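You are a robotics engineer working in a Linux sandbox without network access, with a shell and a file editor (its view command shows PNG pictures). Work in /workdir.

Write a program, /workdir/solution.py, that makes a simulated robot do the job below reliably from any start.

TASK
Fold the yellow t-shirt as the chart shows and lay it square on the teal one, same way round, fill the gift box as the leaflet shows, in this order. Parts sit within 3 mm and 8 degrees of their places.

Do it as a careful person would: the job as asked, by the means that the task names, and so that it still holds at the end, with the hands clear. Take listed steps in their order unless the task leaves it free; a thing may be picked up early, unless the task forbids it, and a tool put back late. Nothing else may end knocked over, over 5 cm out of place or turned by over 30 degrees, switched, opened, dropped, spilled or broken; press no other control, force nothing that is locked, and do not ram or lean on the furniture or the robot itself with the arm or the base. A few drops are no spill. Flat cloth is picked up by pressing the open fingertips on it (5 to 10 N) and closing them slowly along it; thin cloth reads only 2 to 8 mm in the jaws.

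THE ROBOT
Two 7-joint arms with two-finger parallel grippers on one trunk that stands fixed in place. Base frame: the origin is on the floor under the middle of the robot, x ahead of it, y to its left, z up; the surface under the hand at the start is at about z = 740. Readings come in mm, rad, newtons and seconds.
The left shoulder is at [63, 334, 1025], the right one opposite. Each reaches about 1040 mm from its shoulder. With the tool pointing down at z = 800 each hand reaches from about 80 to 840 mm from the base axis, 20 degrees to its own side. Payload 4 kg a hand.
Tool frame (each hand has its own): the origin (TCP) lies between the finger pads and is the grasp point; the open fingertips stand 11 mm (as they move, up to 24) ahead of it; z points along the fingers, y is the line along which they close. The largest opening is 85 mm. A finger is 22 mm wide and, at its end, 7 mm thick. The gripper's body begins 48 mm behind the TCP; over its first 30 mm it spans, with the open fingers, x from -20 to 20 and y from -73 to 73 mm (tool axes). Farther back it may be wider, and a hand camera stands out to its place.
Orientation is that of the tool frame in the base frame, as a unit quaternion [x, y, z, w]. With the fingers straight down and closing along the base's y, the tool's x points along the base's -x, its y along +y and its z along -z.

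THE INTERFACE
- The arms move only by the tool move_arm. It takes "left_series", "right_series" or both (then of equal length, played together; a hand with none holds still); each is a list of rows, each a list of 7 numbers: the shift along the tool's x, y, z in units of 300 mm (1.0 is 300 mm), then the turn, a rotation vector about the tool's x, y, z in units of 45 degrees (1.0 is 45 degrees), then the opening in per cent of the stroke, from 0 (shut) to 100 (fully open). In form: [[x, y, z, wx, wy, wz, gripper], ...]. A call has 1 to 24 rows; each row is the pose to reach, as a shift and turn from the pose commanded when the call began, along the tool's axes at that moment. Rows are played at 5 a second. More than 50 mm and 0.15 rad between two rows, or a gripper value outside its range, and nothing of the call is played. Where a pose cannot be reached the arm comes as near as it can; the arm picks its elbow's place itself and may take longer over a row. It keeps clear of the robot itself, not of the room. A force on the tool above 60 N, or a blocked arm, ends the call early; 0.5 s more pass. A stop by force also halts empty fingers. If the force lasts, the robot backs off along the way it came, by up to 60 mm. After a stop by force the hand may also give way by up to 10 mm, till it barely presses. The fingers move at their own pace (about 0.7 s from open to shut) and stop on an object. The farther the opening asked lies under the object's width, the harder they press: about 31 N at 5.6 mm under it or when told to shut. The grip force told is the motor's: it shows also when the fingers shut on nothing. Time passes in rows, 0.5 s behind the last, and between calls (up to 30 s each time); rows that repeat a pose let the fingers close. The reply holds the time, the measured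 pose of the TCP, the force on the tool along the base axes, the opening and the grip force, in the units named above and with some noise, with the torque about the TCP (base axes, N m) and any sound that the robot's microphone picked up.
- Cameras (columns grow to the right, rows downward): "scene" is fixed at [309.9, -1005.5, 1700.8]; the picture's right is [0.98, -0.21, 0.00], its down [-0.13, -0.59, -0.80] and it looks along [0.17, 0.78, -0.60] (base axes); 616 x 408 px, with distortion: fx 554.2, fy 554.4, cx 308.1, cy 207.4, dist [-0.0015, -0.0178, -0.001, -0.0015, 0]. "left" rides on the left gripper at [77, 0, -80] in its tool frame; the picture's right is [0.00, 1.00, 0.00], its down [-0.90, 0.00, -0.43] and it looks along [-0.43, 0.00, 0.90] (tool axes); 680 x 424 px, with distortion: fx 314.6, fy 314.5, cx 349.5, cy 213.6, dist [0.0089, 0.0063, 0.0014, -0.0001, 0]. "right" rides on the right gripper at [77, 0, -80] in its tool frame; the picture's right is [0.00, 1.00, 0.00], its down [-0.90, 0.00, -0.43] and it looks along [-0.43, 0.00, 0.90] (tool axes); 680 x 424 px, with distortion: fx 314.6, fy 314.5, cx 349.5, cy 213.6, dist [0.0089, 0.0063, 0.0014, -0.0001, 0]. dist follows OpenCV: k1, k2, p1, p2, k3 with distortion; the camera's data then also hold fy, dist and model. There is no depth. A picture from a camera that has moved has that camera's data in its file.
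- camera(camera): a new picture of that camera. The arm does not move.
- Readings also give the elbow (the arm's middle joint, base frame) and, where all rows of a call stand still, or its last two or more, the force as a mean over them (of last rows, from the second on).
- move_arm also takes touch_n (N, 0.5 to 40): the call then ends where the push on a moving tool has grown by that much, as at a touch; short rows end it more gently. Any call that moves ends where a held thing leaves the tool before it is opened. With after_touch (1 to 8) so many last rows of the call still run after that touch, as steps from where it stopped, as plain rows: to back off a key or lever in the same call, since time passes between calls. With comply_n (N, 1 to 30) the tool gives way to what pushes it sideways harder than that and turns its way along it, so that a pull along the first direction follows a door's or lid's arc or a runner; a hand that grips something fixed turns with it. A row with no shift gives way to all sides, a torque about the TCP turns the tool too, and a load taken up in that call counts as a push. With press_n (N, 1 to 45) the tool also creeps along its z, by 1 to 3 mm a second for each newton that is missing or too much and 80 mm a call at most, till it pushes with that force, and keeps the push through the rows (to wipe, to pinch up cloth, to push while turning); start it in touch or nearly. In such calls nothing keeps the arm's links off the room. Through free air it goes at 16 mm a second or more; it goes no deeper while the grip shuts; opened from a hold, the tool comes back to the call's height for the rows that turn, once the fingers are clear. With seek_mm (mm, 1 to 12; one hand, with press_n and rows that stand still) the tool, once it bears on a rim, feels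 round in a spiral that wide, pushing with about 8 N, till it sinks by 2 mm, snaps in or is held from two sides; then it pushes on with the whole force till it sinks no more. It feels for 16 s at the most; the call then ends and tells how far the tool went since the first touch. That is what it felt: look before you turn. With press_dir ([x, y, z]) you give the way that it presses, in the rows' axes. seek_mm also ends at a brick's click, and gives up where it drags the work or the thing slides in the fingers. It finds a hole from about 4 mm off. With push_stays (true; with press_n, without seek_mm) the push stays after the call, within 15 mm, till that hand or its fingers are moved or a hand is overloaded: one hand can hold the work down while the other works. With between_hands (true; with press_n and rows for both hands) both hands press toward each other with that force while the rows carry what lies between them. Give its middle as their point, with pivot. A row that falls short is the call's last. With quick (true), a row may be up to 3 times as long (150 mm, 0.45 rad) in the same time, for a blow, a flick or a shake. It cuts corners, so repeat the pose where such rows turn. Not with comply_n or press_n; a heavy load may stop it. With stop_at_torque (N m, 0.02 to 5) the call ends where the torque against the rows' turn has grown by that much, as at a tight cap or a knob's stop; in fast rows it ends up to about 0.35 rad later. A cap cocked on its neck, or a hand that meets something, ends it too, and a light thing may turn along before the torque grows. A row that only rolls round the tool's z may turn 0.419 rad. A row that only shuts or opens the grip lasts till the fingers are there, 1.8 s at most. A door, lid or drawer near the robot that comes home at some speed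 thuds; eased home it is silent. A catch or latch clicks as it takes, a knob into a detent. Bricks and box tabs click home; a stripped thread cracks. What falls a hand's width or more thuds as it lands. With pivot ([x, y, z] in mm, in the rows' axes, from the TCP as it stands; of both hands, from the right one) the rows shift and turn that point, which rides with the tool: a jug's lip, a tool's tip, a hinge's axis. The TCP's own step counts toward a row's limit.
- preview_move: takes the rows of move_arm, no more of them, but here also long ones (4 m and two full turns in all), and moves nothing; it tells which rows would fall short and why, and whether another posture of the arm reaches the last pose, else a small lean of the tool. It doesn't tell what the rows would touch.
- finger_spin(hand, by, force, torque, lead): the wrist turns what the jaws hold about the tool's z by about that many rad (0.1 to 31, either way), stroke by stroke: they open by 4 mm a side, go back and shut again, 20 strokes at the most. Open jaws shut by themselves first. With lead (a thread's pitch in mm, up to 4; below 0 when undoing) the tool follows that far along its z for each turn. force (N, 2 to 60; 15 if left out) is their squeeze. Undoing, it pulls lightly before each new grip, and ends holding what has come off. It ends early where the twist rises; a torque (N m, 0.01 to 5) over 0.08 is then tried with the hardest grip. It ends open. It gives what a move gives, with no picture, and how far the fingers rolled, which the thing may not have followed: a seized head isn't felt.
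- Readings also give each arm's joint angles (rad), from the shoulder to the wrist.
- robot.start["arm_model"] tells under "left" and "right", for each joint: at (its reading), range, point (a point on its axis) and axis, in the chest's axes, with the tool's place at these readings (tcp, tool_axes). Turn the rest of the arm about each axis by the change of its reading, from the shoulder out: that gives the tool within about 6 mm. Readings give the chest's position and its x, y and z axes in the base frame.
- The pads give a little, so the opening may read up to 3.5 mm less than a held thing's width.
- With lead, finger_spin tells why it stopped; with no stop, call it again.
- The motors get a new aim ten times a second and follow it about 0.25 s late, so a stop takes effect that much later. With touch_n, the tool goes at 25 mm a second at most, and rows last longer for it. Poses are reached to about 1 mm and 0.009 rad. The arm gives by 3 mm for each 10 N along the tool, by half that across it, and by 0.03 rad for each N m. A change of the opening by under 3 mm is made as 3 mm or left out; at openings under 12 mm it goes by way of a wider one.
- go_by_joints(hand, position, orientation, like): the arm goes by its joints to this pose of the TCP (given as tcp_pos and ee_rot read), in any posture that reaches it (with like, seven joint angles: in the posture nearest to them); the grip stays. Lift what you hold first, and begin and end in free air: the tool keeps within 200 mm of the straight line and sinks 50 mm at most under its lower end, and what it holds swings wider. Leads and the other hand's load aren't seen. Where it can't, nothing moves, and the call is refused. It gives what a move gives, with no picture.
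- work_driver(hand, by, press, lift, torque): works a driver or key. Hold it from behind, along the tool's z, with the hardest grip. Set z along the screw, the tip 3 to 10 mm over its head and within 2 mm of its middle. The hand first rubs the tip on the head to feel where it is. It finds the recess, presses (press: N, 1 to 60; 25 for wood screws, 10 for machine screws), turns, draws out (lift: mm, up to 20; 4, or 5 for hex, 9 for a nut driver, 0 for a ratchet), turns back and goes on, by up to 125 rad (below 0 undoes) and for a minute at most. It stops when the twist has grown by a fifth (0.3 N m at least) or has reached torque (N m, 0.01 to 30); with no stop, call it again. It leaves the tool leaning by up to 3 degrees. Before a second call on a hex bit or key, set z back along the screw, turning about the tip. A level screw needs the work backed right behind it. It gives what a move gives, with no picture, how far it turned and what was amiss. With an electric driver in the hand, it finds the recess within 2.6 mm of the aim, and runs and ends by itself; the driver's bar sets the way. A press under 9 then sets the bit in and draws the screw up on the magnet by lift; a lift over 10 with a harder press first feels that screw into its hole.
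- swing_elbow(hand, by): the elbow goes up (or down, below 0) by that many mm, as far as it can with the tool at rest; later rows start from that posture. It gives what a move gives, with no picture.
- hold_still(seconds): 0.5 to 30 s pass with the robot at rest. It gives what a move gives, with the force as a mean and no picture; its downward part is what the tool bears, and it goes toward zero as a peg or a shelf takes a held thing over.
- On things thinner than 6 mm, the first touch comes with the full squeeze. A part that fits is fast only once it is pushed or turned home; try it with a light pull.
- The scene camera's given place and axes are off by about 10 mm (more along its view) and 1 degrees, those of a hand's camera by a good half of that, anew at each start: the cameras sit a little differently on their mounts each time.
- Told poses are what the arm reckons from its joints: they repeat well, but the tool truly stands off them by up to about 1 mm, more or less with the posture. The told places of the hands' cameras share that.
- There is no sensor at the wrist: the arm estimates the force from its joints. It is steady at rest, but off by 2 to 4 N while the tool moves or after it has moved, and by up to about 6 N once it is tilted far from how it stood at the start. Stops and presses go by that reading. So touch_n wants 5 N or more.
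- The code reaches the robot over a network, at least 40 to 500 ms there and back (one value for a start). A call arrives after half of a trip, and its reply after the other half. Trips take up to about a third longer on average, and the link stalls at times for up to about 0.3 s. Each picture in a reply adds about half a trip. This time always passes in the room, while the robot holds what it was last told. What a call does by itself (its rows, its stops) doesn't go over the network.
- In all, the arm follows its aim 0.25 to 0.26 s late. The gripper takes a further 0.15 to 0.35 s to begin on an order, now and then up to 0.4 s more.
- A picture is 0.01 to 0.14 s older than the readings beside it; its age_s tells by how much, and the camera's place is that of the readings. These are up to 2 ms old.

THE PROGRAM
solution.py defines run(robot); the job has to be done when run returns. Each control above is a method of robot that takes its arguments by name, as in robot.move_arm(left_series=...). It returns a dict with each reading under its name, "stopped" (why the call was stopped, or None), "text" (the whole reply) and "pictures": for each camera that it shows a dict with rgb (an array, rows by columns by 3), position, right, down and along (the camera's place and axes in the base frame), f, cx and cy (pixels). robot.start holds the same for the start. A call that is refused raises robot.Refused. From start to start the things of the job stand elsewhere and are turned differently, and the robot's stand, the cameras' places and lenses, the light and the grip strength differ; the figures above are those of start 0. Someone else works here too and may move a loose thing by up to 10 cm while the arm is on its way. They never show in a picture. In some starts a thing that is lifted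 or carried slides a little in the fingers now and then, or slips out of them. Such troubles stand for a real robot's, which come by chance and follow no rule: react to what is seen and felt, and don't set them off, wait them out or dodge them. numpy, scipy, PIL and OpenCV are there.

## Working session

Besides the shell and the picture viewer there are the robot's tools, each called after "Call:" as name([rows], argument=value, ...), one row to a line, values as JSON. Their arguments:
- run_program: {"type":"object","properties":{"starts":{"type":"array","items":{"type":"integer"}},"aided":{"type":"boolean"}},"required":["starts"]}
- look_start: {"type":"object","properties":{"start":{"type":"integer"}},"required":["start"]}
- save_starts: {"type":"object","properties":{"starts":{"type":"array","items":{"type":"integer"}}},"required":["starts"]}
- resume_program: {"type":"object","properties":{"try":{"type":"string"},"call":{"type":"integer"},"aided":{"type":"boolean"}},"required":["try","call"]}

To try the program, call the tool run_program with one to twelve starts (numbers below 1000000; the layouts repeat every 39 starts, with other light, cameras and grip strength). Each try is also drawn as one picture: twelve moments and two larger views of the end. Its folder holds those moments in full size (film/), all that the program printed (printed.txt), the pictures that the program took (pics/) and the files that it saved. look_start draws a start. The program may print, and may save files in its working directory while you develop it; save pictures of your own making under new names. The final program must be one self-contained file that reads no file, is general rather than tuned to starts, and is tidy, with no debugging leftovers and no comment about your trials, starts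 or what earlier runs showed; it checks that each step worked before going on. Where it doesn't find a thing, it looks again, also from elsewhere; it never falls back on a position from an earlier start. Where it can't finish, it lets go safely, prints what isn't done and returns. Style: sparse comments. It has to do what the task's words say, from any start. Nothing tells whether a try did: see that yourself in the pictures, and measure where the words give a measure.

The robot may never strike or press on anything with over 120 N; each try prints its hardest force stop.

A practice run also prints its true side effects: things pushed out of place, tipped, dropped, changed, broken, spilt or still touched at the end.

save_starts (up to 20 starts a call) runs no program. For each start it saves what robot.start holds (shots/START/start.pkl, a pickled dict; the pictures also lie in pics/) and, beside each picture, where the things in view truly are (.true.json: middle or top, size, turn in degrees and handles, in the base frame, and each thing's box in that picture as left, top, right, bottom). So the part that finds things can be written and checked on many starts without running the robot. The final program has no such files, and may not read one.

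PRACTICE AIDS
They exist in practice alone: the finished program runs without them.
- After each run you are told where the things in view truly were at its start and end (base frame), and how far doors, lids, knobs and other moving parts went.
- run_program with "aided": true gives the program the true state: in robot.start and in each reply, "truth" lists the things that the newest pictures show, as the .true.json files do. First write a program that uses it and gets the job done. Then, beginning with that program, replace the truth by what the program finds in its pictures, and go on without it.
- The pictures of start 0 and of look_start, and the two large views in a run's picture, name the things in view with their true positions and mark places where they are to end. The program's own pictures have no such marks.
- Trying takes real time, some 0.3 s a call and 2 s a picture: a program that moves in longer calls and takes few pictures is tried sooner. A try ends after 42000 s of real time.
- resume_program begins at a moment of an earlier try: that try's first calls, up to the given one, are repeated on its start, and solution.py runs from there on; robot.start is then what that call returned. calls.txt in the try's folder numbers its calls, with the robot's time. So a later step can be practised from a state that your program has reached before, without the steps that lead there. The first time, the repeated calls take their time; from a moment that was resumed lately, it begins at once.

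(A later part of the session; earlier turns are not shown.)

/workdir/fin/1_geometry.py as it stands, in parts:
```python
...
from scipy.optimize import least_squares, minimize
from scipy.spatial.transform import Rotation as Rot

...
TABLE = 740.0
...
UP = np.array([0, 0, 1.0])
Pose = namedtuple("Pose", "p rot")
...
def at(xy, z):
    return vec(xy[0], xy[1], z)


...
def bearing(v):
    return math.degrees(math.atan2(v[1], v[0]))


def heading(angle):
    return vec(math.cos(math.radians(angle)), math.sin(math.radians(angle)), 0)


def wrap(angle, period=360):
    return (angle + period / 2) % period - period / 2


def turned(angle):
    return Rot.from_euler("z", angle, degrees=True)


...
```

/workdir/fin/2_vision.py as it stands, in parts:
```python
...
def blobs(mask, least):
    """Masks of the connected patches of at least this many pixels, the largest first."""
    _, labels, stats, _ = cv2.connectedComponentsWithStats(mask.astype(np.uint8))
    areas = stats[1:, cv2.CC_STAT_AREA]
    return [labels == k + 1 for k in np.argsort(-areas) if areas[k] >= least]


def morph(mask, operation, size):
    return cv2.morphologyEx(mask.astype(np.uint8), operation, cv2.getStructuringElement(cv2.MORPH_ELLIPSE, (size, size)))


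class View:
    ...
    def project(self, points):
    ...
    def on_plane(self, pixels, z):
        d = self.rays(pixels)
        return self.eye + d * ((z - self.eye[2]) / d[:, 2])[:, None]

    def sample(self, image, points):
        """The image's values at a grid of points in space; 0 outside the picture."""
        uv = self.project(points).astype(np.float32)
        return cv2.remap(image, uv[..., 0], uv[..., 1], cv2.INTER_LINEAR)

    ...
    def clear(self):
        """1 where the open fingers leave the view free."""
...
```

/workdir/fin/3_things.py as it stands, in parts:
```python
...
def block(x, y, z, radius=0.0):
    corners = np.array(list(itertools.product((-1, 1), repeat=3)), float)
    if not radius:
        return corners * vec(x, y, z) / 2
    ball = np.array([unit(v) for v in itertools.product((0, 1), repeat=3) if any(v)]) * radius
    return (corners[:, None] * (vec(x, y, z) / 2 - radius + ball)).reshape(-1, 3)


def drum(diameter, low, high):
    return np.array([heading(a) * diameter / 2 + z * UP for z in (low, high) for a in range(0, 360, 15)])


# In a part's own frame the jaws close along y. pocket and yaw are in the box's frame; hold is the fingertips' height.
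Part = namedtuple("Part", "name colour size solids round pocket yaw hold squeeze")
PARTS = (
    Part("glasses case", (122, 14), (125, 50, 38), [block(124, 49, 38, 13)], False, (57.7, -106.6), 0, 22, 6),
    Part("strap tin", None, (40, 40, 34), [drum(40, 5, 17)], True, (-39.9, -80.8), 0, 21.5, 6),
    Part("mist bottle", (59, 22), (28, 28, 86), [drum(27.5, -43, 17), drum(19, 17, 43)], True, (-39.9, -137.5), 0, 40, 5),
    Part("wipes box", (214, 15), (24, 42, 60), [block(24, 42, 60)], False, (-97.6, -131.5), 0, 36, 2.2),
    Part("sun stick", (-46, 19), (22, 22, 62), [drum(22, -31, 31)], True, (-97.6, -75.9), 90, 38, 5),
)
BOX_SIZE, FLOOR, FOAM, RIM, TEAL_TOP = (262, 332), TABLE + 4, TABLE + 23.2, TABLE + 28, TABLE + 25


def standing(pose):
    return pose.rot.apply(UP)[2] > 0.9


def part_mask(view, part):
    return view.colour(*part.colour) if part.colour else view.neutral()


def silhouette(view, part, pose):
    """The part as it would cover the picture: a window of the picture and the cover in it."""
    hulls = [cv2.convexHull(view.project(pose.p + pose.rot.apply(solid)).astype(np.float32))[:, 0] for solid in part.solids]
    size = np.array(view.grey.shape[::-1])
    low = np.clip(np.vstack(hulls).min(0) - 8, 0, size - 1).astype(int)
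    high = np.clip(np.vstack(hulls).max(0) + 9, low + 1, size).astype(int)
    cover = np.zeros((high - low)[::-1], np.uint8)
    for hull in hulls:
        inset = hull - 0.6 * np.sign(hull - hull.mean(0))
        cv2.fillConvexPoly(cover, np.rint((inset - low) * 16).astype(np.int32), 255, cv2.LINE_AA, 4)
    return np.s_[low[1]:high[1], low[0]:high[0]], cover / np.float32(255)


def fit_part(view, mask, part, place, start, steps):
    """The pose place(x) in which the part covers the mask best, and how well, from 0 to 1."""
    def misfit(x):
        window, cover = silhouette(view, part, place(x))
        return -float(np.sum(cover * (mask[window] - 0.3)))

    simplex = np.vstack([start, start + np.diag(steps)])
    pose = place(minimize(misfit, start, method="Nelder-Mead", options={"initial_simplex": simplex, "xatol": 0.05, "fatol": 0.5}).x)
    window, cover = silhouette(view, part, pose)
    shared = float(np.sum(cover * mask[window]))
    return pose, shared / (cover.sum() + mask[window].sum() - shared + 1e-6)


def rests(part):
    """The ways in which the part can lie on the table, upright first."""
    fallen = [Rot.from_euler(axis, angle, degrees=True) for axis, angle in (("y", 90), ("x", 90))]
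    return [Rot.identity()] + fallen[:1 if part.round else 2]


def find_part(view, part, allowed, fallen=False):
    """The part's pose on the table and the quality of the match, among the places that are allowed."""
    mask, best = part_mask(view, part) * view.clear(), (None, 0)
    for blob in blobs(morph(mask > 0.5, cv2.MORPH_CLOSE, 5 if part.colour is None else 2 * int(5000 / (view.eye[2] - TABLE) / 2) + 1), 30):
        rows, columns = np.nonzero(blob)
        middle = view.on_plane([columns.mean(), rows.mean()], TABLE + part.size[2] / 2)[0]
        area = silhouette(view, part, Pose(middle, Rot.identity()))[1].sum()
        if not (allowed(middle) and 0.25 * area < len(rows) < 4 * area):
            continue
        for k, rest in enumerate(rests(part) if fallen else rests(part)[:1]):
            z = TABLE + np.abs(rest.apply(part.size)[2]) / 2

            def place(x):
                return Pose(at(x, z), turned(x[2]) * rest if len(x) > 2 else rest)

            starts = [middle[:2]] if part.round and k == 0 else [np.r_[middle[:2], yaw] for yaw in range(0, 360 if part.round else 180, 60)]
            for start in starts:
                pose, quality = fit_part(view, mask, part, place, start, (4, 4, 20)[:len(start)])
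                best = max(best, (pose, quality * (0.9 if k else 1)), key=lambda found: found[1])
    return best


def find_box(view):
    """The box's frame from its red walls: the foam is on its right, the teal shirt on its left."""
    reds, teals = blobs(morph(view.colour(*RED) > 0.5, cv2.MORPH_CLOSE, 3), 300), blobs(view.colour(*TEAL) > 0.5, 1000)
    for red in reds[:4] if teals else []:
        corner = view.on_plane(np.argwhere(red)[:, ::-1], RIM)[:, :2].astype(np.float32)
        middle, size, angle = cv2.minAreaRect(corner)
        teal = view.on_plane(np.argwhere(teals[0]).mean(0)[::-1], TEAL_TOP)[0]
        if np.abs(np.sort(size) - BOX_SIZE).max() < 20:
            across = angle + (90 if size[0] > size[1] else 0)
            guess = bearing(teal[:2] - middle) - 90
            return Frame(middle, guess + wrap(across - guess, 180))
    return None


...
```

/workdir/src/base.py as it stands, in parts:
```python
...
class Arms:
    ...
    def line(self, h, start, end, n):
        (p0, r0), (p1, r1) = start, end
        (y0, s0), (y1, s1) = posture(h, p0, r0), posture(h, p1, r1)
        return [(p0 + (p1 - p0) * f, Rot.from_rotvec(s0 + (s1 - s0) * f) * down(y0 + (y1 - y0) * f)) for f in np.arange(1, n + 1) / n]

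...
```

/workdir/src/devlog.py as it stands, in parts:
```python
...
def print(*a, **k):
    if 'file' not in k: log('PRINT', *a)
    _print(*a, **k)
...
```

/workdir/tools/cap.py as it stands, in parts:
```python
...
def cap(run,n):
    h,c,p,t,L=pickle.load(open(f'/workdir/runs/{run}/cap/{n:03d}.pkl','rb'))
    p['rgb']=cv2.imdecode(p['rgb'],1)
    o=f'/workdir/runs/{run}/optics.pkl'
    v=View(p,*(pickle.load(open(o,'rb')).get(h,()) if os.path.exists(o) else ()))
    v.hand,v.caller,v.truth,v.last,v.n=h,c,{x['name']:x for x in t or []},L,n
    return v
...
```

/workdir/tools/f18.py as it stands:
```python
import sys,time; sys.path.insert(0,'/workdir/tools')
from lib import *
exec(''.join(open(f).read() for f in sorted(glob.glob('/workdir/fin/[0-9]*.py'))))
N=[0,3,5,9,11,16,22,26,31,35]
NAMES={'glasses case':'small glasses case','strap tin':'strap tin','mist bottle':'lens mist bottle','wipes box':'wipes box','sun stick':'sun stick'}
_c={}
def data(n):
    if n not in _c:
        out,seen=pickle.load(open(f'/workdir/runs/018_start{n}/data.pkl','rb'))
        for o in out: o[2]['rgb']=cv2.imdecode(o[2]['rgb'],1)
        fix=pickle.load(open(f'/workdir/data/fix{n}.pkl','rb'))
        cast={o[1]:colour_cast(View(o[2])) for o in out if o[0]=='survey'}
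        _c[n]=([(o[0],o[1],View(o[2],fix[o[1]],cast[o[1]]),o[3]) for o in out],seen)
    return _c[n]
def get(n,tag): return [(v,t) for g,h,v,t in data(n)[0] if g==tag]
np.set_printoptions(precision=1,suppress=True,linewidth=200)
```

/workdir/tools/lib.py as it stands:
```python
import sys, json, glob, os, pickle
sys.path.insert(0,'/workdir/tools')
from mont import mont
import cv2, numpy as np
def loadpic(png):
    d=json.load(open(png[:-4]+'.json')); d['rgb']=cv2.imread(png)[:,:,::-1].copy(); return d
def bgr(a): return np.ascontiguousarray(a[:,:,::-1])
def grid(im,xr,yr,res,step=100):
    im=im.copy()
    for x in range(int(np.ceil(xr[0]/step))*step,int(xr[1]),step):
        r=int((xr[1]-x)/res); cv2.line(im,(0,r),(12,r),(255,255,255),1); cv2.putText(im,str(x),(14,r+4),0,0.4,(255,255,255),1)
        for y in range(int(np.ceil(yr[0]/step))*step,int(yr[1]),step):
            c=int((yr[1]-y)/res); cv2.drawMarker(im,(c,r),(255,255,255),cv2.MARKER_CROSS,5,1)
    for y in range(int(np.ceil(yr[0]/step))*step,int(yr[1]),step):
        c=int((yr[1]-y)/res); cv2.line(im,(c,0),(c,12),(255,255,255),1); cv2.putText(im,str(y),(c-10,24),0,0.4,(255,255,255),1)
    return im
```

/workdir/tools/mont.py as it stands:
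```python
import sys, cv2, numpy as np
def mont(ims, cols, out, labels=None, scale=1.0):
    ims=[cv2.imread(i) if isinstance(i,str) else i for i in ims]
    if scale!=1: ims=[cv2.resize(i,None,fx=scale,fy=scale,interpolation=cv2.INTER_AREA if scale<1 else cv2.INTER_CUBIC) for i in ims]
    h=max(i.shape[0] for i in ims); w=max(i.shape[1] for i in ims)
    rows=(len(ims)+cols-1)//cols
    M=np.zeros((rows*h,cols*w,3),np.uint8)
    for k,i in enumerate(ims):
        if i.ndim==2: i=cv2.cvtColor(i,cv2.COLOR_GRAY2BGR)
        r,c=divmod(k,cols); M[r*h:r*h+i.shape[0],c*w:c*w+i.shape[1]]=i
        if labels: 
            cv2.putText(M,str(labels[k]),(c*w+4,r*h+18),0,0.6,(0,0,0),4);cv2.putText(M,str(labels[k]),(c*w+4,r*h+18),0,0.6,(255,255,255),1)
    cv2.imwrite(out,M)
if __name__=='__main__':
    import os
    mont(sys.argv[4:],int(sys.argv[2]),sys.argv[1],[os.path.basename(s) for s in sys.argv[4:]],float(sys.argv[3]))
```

View /workdir/view/a.png

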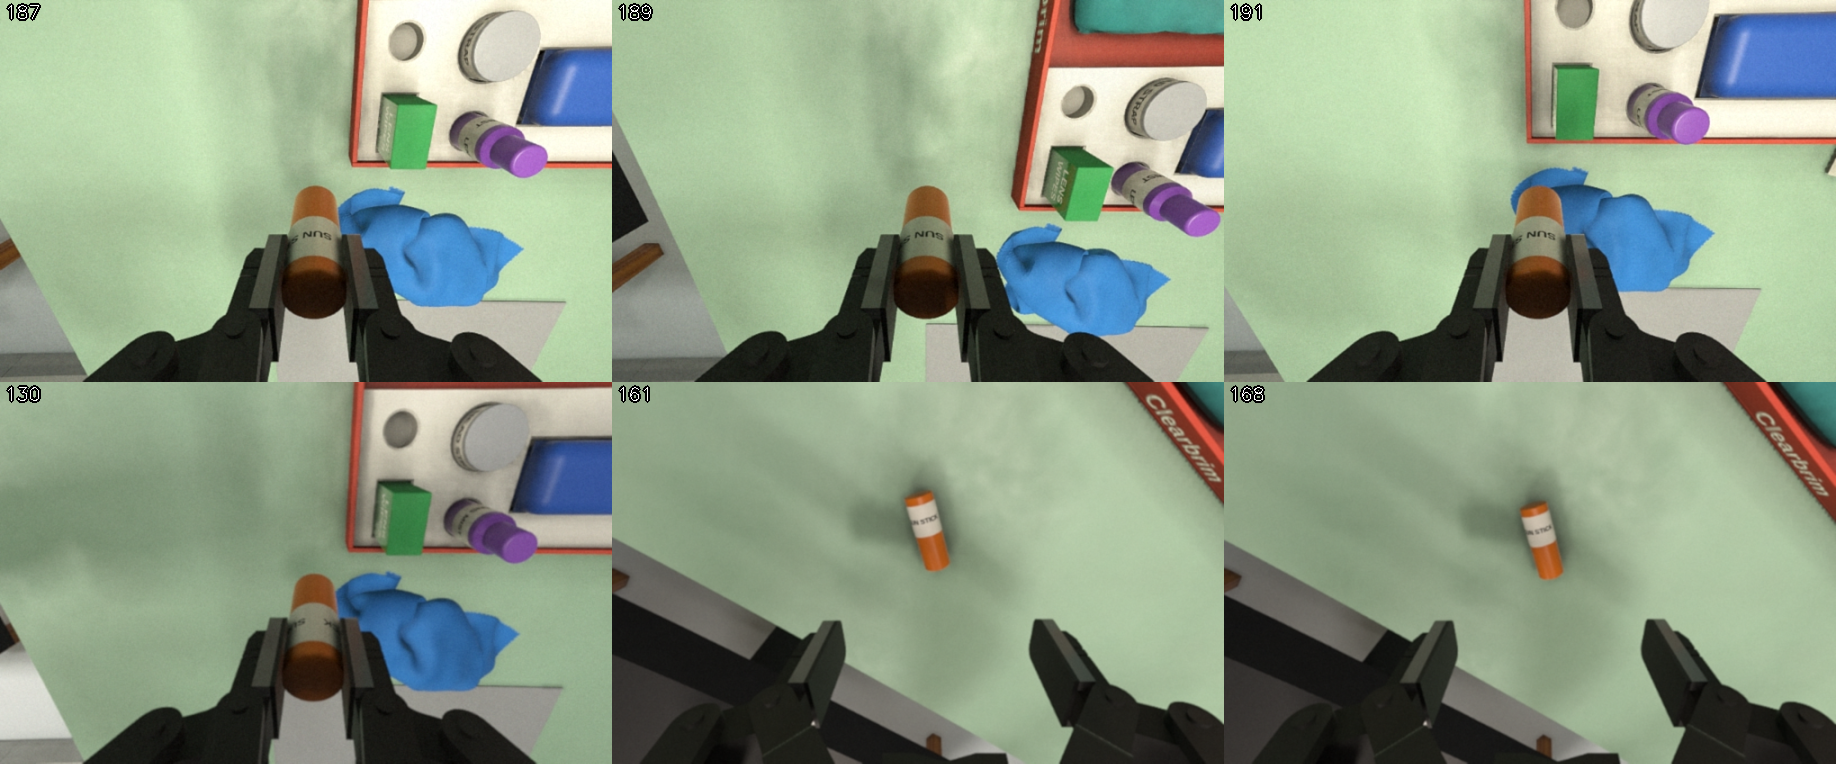

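```bash
cd /workdir && cat > /tmp/v.py <<'E'
exec(open('/workdir/tools/f18.py').read())
from mont import mont
ims=[]
for part in PARTS[1:]:
    for n in N[:8]:
        t=data(n)[1][NAMES[part.name]]; c=np.array(t['centre'])
        v=get(n,NAMES[part.name].split()[-1])[0][0]
        pose,q=find_part(v,part,lambda p:np.linalg.norm(p-c)<40)
        b=bearing(v.eye-pose.p)
        Z,A=np.meshgrid(np.arange(45,-45,-.4),np.arange(-35,35,.4),indexing='ij')
        if part.round:
            r=part.size[0]/2; P=pose.p+Z[...,None]*UP+A[...,None]*heading(b+90)+np.sqrt(np.maximum(r*r-A*A,0))[...,None]*heading(b)
        else:
            y=bearing(pose.rot.apply([1,0,0])); b=b+wrap(y-b,180); P=pose.p+Z[...,None]*UP+A[...,None]*heading(b+90)+12*heading(b)
        im=v.sample(v.rgb,P)[:,:,::-1].copy()
        for z in range(-40,41,10): cv2.line(im,(0,int((45-z)/.4)),(25 if z==0 else 12,int((45-z)/.4)),(0,0,255),1)
        ims.append(im)
mont(ims,8,'/workdir/view/a.png')
E
rm -f view/a.png; python3 /tmp/v.py
```

```text
(no output)
```

View /workdir/view/a.png

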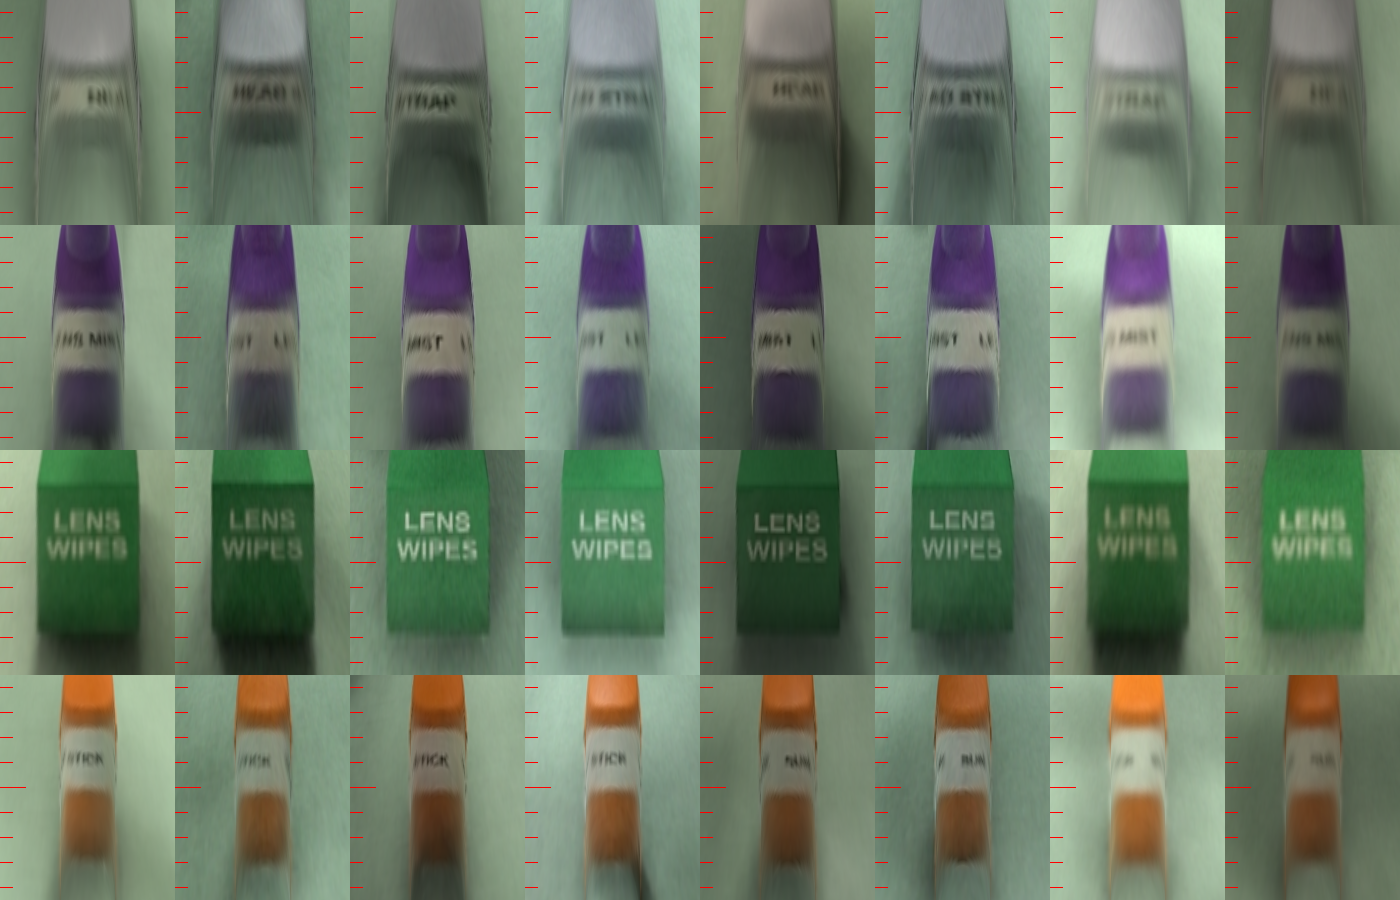

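```bash
cd /workdir && python3 - <<'E'
s=open('fin/3_things.py').read()
a=s.index("# In a part's own frame"); b=s.index("BOX_SIZE, FLOOR")
s=s[:a]+'''# In a part's own frame the jaws close along y. pocket and yaw are in the box's frame; hold is the fingertips' height.
Part = namedtuple("Part", "name colour size solids label round pocket yaw hold squeeze")
PARTS = (
    Part("glasses case", (122, 14), (125, 50, 38), [block(124, 49, 38, 13)], [], False, (57.7, -106.6), 0, 22, 6),
    Part("strap tin", None, (40, 40, 34), [drum(40, 5, 17)], [], True, (-39.9, -80.8), 0, 21.5, 6),
    Part("mist bottle", (59, 22), (28, 28, 86), [drum(27.5, -43, -13), drum(27.5, 11, 17), drum(19, 17, 43)],
         [drum(27.5, -13, 11)], True, (-39.9, -137.5), 0, 40, 5),
    Part("wipes box", (214, 15), (24, 42, 60), [block(24, 42, 60)], [], False, (-97.6, -131.5), 0, 36, 2.2),
    Part("sun stick", (-46, 19), (22, 22, 62), [drum(22, -31, -2), drum(22, 23, 31)], [drum(22, -2, 23)], True, (-97.6, -75.9), 90, 38, 5),
)
'''+s[b:]
a=s.index("def silhouette"); b=s.index("def fit_part")
s=s[:a]+'''def silhouette(view, part, pose):
    """The part's colour as it would cover the picture: a window of the picture and the cover in it."""
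    solids = [(pose.p + pose.rot.apply(solid), shade) for group, shade in ((part.solids, 255), (part.label, 0)) for solid in group]
    solids.sort(key=lambda entry: -np.linalg.norm(entry[0].mean(0) - view.eye))
    hulls = [cv2.convexHull(view.project(solid).astype(np.float32))[:, 0] for solid, _ in solids]
    size = np.array(view.grey.shape[::-1])
    low = np.clip(np.vstack(hulls).min(0) - 8, 0, size - 1).astype(int)
    high = np.clip(np.vstack(hulls).max(0) + 9, low + 1, size).astype(int)
    cover = np.zeros((high - low)[::-1], np.uint8)
    for hull, (_, shade) in zip(hulls, solids):
        inset = hull - 0.6 * np.sign(hull - hull.mean(0))
        cv2.fillConvexPoly(cover, np.rint((inset - low) * 16).astype(np.int32), shade, cv2.LINE_AA, 4)
    return np.s_[low[1]:high[1], low[0]:high[0]], cover / np.float32(255)


'''+s[b:]
a=s.index("def rests"); b=s.index("def find_box")
s=s[:a]+'''def rests(part):
    """The ways in which the part can lie, upright first, each with the part's shape as it shows then."""
    yield Rot.identity(), part
    if part.size[0] < 2 * part.size[2]:
        yield Rot.from_euler("y", 90, degrees=True), part if part.colour else part._replace(solids=[drum(37, -17, 17)])
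    if part.size[0] < part.size[1]:
        yield Rot.from_euler("x", 90, degrees=True), part


def label_up(view, part, pose):
    """The lying part's pose, turned end for end if its white label shows in the lower half."""
    axis, top = pose.rot.apply(UP), pose.p + UP * abs(pose.rot.apply(part.size)[2]) / 2
    band = np.multiply.outer(np.linspace(3, 11, 9), axis)[:, None] + np.multiply.outer(np.linspace(-7, 7, 15), np.cross(UP, axis))
    upper, lower = (np.percentile(view.sample(view.rgb.min(2), top + k * band), 85) for k in (1, -1))
    return Pose(pose.p, turned(180) * pose.rot) if lower > 1.1 * upper and not part.label else pose


def find_part(view, part, support):
    """The part's pose and the quality of the match. support gives the height of what is under a place, or None."""
    mask, best = part_mask(view, part) * view.clear(), (None, 0)
    joined = morph(mask > 0.5, cv2.MORPH_CLOSE, 2 * int((5500 if part.label else 600) / (view.eye[2] - TABLE)) + 3)
    for blob in blobs(joined, 25):
        rows, columns = np.nonzero(blob)
        floor = support(view.on_plane([columns.mean(), rows.mean()], TABLE + part.size[2] / 2)[0])
        if floor is None:
            continue
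        for k, (rest, shape) in enumerate(rests(part)):
            z = floor + abs(rest.apply(part.size)[2]) / 2
            middle = view.on_plane([columns.mean(), rows.mean()], z)[0, :2]

            def place(x):
                return Pose(at(x, z), turned(x[2]) * rest if len(x) > 2 else rest)

            if 0.3 < len(rows) / (silhouette(view, shape, place(middle))[1].sum() + 1) < 4:
                starts = [middle] if part.round and k == 0 else [np.r_[middle, yaw] for yaw in range(0, 360 if part.label else 180, 60)]
                for start in starts:
                    pose, quality = fit_part(view, mask, shape, place, start, (4, 4, 20)[:len(start)])
                    best = max(best, (pose, quality * (0.93 if k else 1)), key=lambda found: found[1])
    return (label_up(view, part, best[0]), best[1]) if best[0] and not standing(best[0]) else best


'''+s[b:]
open('fin/3_things.py','w').write(s)
s=open('fin/1_geometry.py').read()
s=s.replace("from scipy.spatial.transform","from scipy.spatial import cKDTree\nfrom scipy.spatial.transform")
open('fin/1_geometry.py','w').write(s)
E
cat > /tmp/v.py <<'E'
exec(open('/workdir/tools/f18.py').read())
for part in PARTS:
    print(part.name)
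    for n in N:
        seen=data(n)[1]; t=seen[NAMES[part.name]]; b=np.array(seen['gift box']['centre']); c=np.array(t['centre'])
        ok=lambda p: TABLE if b[0]-470<p[0]<b[0]+120 and b[1]-420<p[1]<b[1]+720 and not (abs(p[0]-b[0])<131 and abs(p[1]-b[1])<166) else None
        s=''
        for v,_ in get(n,'survey')+get(n,NAMES[part.name].split()[-1]):
            t0=time.time(); pose,q=find_part(v,part,ok)
            if pose is None: s+=' | none                        '; continue
            s+=' | %6.1f %6.1f q%.2f %s %.1fs'%(*(pose.p-c)[:2],q,'up' if standing(pose) else 'LY',time.time()-t0)
        print('%3d'%n,s)
exec(open('/workdir/tools/cap.py').read().split("if __name__")[0])
for n in (156,157,161,168):
    v=cap('021_start23',n); pose,q=find_part(v,PARTS[4],lambda p:TABLE if np.linalg.norm(p[:2]-[474,14])<200 else None); print(pose.p,pose.rot.apply(UP),q)
E
python3 /tmp/v.py
```

```text
glasses case
  0  |   -1.0   -1.8 q0.94 up 0.0s |   -5.5    1.5 q0.96 up 0.0s |   -1.4   -0.8 q0.97 up 0.0s
  3  |   -0.4   -1.9 q0.93 up 0.0s |   -1.2    1.3 q0.94 up 0.0s |   -0.3    0.4 q0.97 up 0.1s
  5  |    0.3   -2.8 q0.89 up 0.0s |   -0.8   -1.1 q0.96 up 0.0s |   -0.7   -0.5 q0.97 up 0.0s
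  9  |    2.4   -3.4 q0.94 up 0.0s |   -1.0    1.0 q0.96 up 0.0s |   -0.3   -0.4 q0.97 up 0.1s
 11  | none                         |    6.6    5.2 q0.44 up 0.0s |   -1.6    0.2 q0.97 up 0.1s
 16  |    2.1   -2.1 q0.96 up 0.0s |   -3.0   -2.3 q0.95 up 0.0s |   -0.6   -0.0 q0.97 up 0.1s
 22  |    0.0   -2.2 q0.91 up 0.0s |    0.7    2.1 q0.96 up 0.0s |   -0.3   -1.3 q0.97 up 0.0s
 26  |   -0.9   -1.9 q0.93 up 0.0s |   -2.0    0.4 q0.96 up 0.0s |   -1.7   -0.2 q0.97 up 0.1s
 31  |    2.6   -5.4 q0.85 up 0.0s |   -0.9    1.0 q0.92 up 0.0s |   -0.8   -0.6 q0.97 up 0.0s
 35  |    1.1   -3.3 q0.92 up 0.0s |   -2.4    1.7 q0.95 up 0.0s |   -0.5   -0.9 q0.97 up 0.1s
strap tin
  0  |   -0.4   -2.1 q0.84 up 0.1s |   -4.5    1.6 q0.88 up 0.1s |   -1.2    0.7 q0.95 up 0.1s
  3  |   23.9  146.9 q0.38 up 0.1s |   -1.0   -0.6 q0.88 up 0.1s |    0.4   -0.0 q0.93 up 0.1s
  5  |   -0.2   -3.3 q0.86 up 0.1s |   -0.8   -3.0 q0.88 up 0.1s |    0.0   -2.1 q0.93 up 0.2s
  9  |    2.4   -3.3 q0.86 up 0.1s |   -0.7   -0.3 q0.86 up 0.2s |   -0.4   -0.0 q0.93 up 0.1s
 11  |   -0.7   -2.2 q0.90 up 0.1s |    1.4    2.1 q0.83 up 0.1s |    0.2   -1.6 q0.92 up 0.1s
 16  |    2.3   -1.5 q0.88 up 0.1s |   -2.4   -1.7 q0.89 up 0.1s |   -0.6   -0.6 q0.94 up 0.1s
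 22  |    0.1   -2.5 q0.88 up 0.1s |    1.2    1.6 q0.85 up 0.1s |    0.3    0.7 q0.93 up 0.1s
 26  |    0.4   -2.3 q0.86 up 0.1s |   -0.7    0.5 q0.83 up 0.1s |    0.2    0.4 q0.95 up 0.1s
 31  |    0.2   -6.7 q0.89 up 0.1s |   -1.8   -0.1 q0.88 up 0.1s |   -1.8   -1.3 q0.92 up 0.1s
 35  |    1.4   -2.9 q0.83 up 0.1s |   -1.0    1.0 q0.81 up 0.1s |    0.6    1.1 q0.92 up 0.1s
mist bottle
  0  |   -0.3   -0.4 q0.57 up 0.3s |   -4.0    0.3 q0.65 up 0.2s |   -0.6    0.1 q0.76 up 0.3s
  3  |    0.5   -0.1 q0.68 up 0.2s |   -1.1   -0.7 q0.72 up 0.2s |    0.3   -0.1 q0.78 up 0.3s
  5  | none                         |   -1.9   -0.3 q0.77 up 0.2s |   -0.5   -0.5 q0.81 up 0.3s
  9  |    2.2   -2.0 q0.64 up 0.2s |   -0.7   -0.7 q0.58 up 0.2s |   -0.2    0.3 q0.75 up 0.3s
 11  |   -0.3   -1.1 q0.67 up 0.2s |    0.4    3.6 q0.67 up 0.2s |    1.8    1.0 q0.80 up 0.3s
 16  |    1.9   -1.5 q0.71 up 0.2s |   -2.7   -1.1 q0.82 up 0.2s |   -1.0   -0.8 q0.80 up 0.3s
 22  |   -0.4   -1.1 q0.63 up 0.2s |    0.1   -0.0 q0.45 up 0.2s |    0.7    0.9 q0.73 up 0.3s
 26  |   -0.2   -0.5 q0.54 up 0.2s |   -0.4   -0.3 q0.57 up 0.2s |    0.2    0.4 q0.74 up 0.3s
 31  |   -0.8  -88.4 q0.70 LY 0.3s |   -0.6    0.1 q0.50 up 0.2s |   -0.3    0.4 q0.76 up 0.2s
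 35  |    0.5   -0.3 q0.50 up 0.2s |   -2.1    0.1 q0.67 up 0.2s |    0.1   -2.3 q0.81 up 0.3s
wipes box
  0  |   -0.9    0.5 q0.89 up 0.1s |   -5.8    1.3 q0.93 up 0.1s |    0.0   -0.5 q0.92 up 0.1s
  3  |    0.5   -0.5 q0.92 up 0.1s |   -1.3    0.3 q0.94 up 0.1s |    0.8   -1.7 q0.92 up 0.1s
  5  |   -0.0   -1.7 q0.93 up 0.1s |    0.2   -2.1 q0.93 up 0.1s |   -1.2   -0.1 q0.92 up 0.1s
  9  |    1.2   -2.9 q0.89 up 0.1s |   -1.9   -0.3 q0.92 up 0.1s |   -1.4   -1.2 q0.91 up 0.1s
 11  |   -0.4   -2.3 q0.93 up 0.1s |    0.7    3.2 q0.93 up 0.1s |    1.2    0.9 q0.90 up 0.1s
 16  |    2.0   -0.7 q0.94 up 0.1s |   -2.4   -1.1 q0.90 up 0.1s |   -0.7   -0.8 q0.92 up 0.1s
 22  |   -0.5   -1.9 q0.88 up 0.1s |   -0.0    1.6 q0.91 up 0.1s |    0.9   -0.9 q0.88 up 0.1s
 26  |    6.4    0.9 q0.67 up 0.1s |    6.4   -4.8 q0.69 up 0.1s |   -1.6   -0.1 q0.91 up 0.1s
 31  |    0.6   -5.1 q0.87 up 0.1s |   -0.4    0.3 q0.90 up 0.1s |    0.9   -2.5 q0.90 up 0.1s
 35  |    1.2   -1.6 q0.91 up 0.1s |   -2.1    0.7 q0.91 up 0.1s |   -0.6    1.1 q0.90 up 0.1s
sun stick
  0  |   -0.6   -1.6 q0.72 up 0.3s |   -4.4    0.7 q0.77 up 0.2s |   -1.3   -0.1 q0.87 up 0.2s
  3  |  171.7  344.8 q0.20 LY 0.2s |   -0.2    0.6 q0.68 up 0.2s |    0.1    0.7 q0.89 up 0.2s
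  5  |    0.3   -2.4 q0.84 up 0.3s |   -0.2   -1.6 q0.75 up 0.2s |    0.3   -2.0 q0.89 up 0.2s
  9  |    1.7   -1.0 q0.73 up 0.2s |   -1.8    0.4 q0.83 up 0.1s |    0.1   -1.2 q0.91 up 0.2s
 11  |  151.7  359.8 q0.10 LY 0.2s |   -0.9    2.7 q0.73 up 0.1s |    1.3   -0.2 q0.90 up 0.2s
 16  |    2.5   -1.8 q0.83 up 0.2s |   -1.5   -1.4 q0.70 up 0.2s |   -1.2   -0.3 q0.89 up 0.2s
 22  |   -1.1   -3.3 q0.86 up 0.3s |    0.1    1.5 q0.62 up 0.1s |    0.3    1.0 q0.89 up 0.2s
 26  |   -0.0   -1.7 q0.76 up 0.3s |   -0.6    0.6 q0.54 up 0.1s |   -0.2    1.0 q0.88 up 0.2s
 31  |    1.9   -6.1 q0.63 up 0.1s | none                         |   -0.8   -0.6 q0.86 up 0.2s
 35  |    0.9   -2.6 q0.78 up 0.3s | none                         |   -0.5    0.2 q0.87 up 0.2s
[475.   12.5 751. ] [0.6 0.8 0. ] 0.71481335
[474.1  13.9 751. ] [0.6 0.8 0. ] 0.7037898
[474.2  14.3 751. ] [0.6 0.8 0. ] 0.79559445
[474.4  14.5 751. ] [0.6 0.8 0. ] 0.7924143
```

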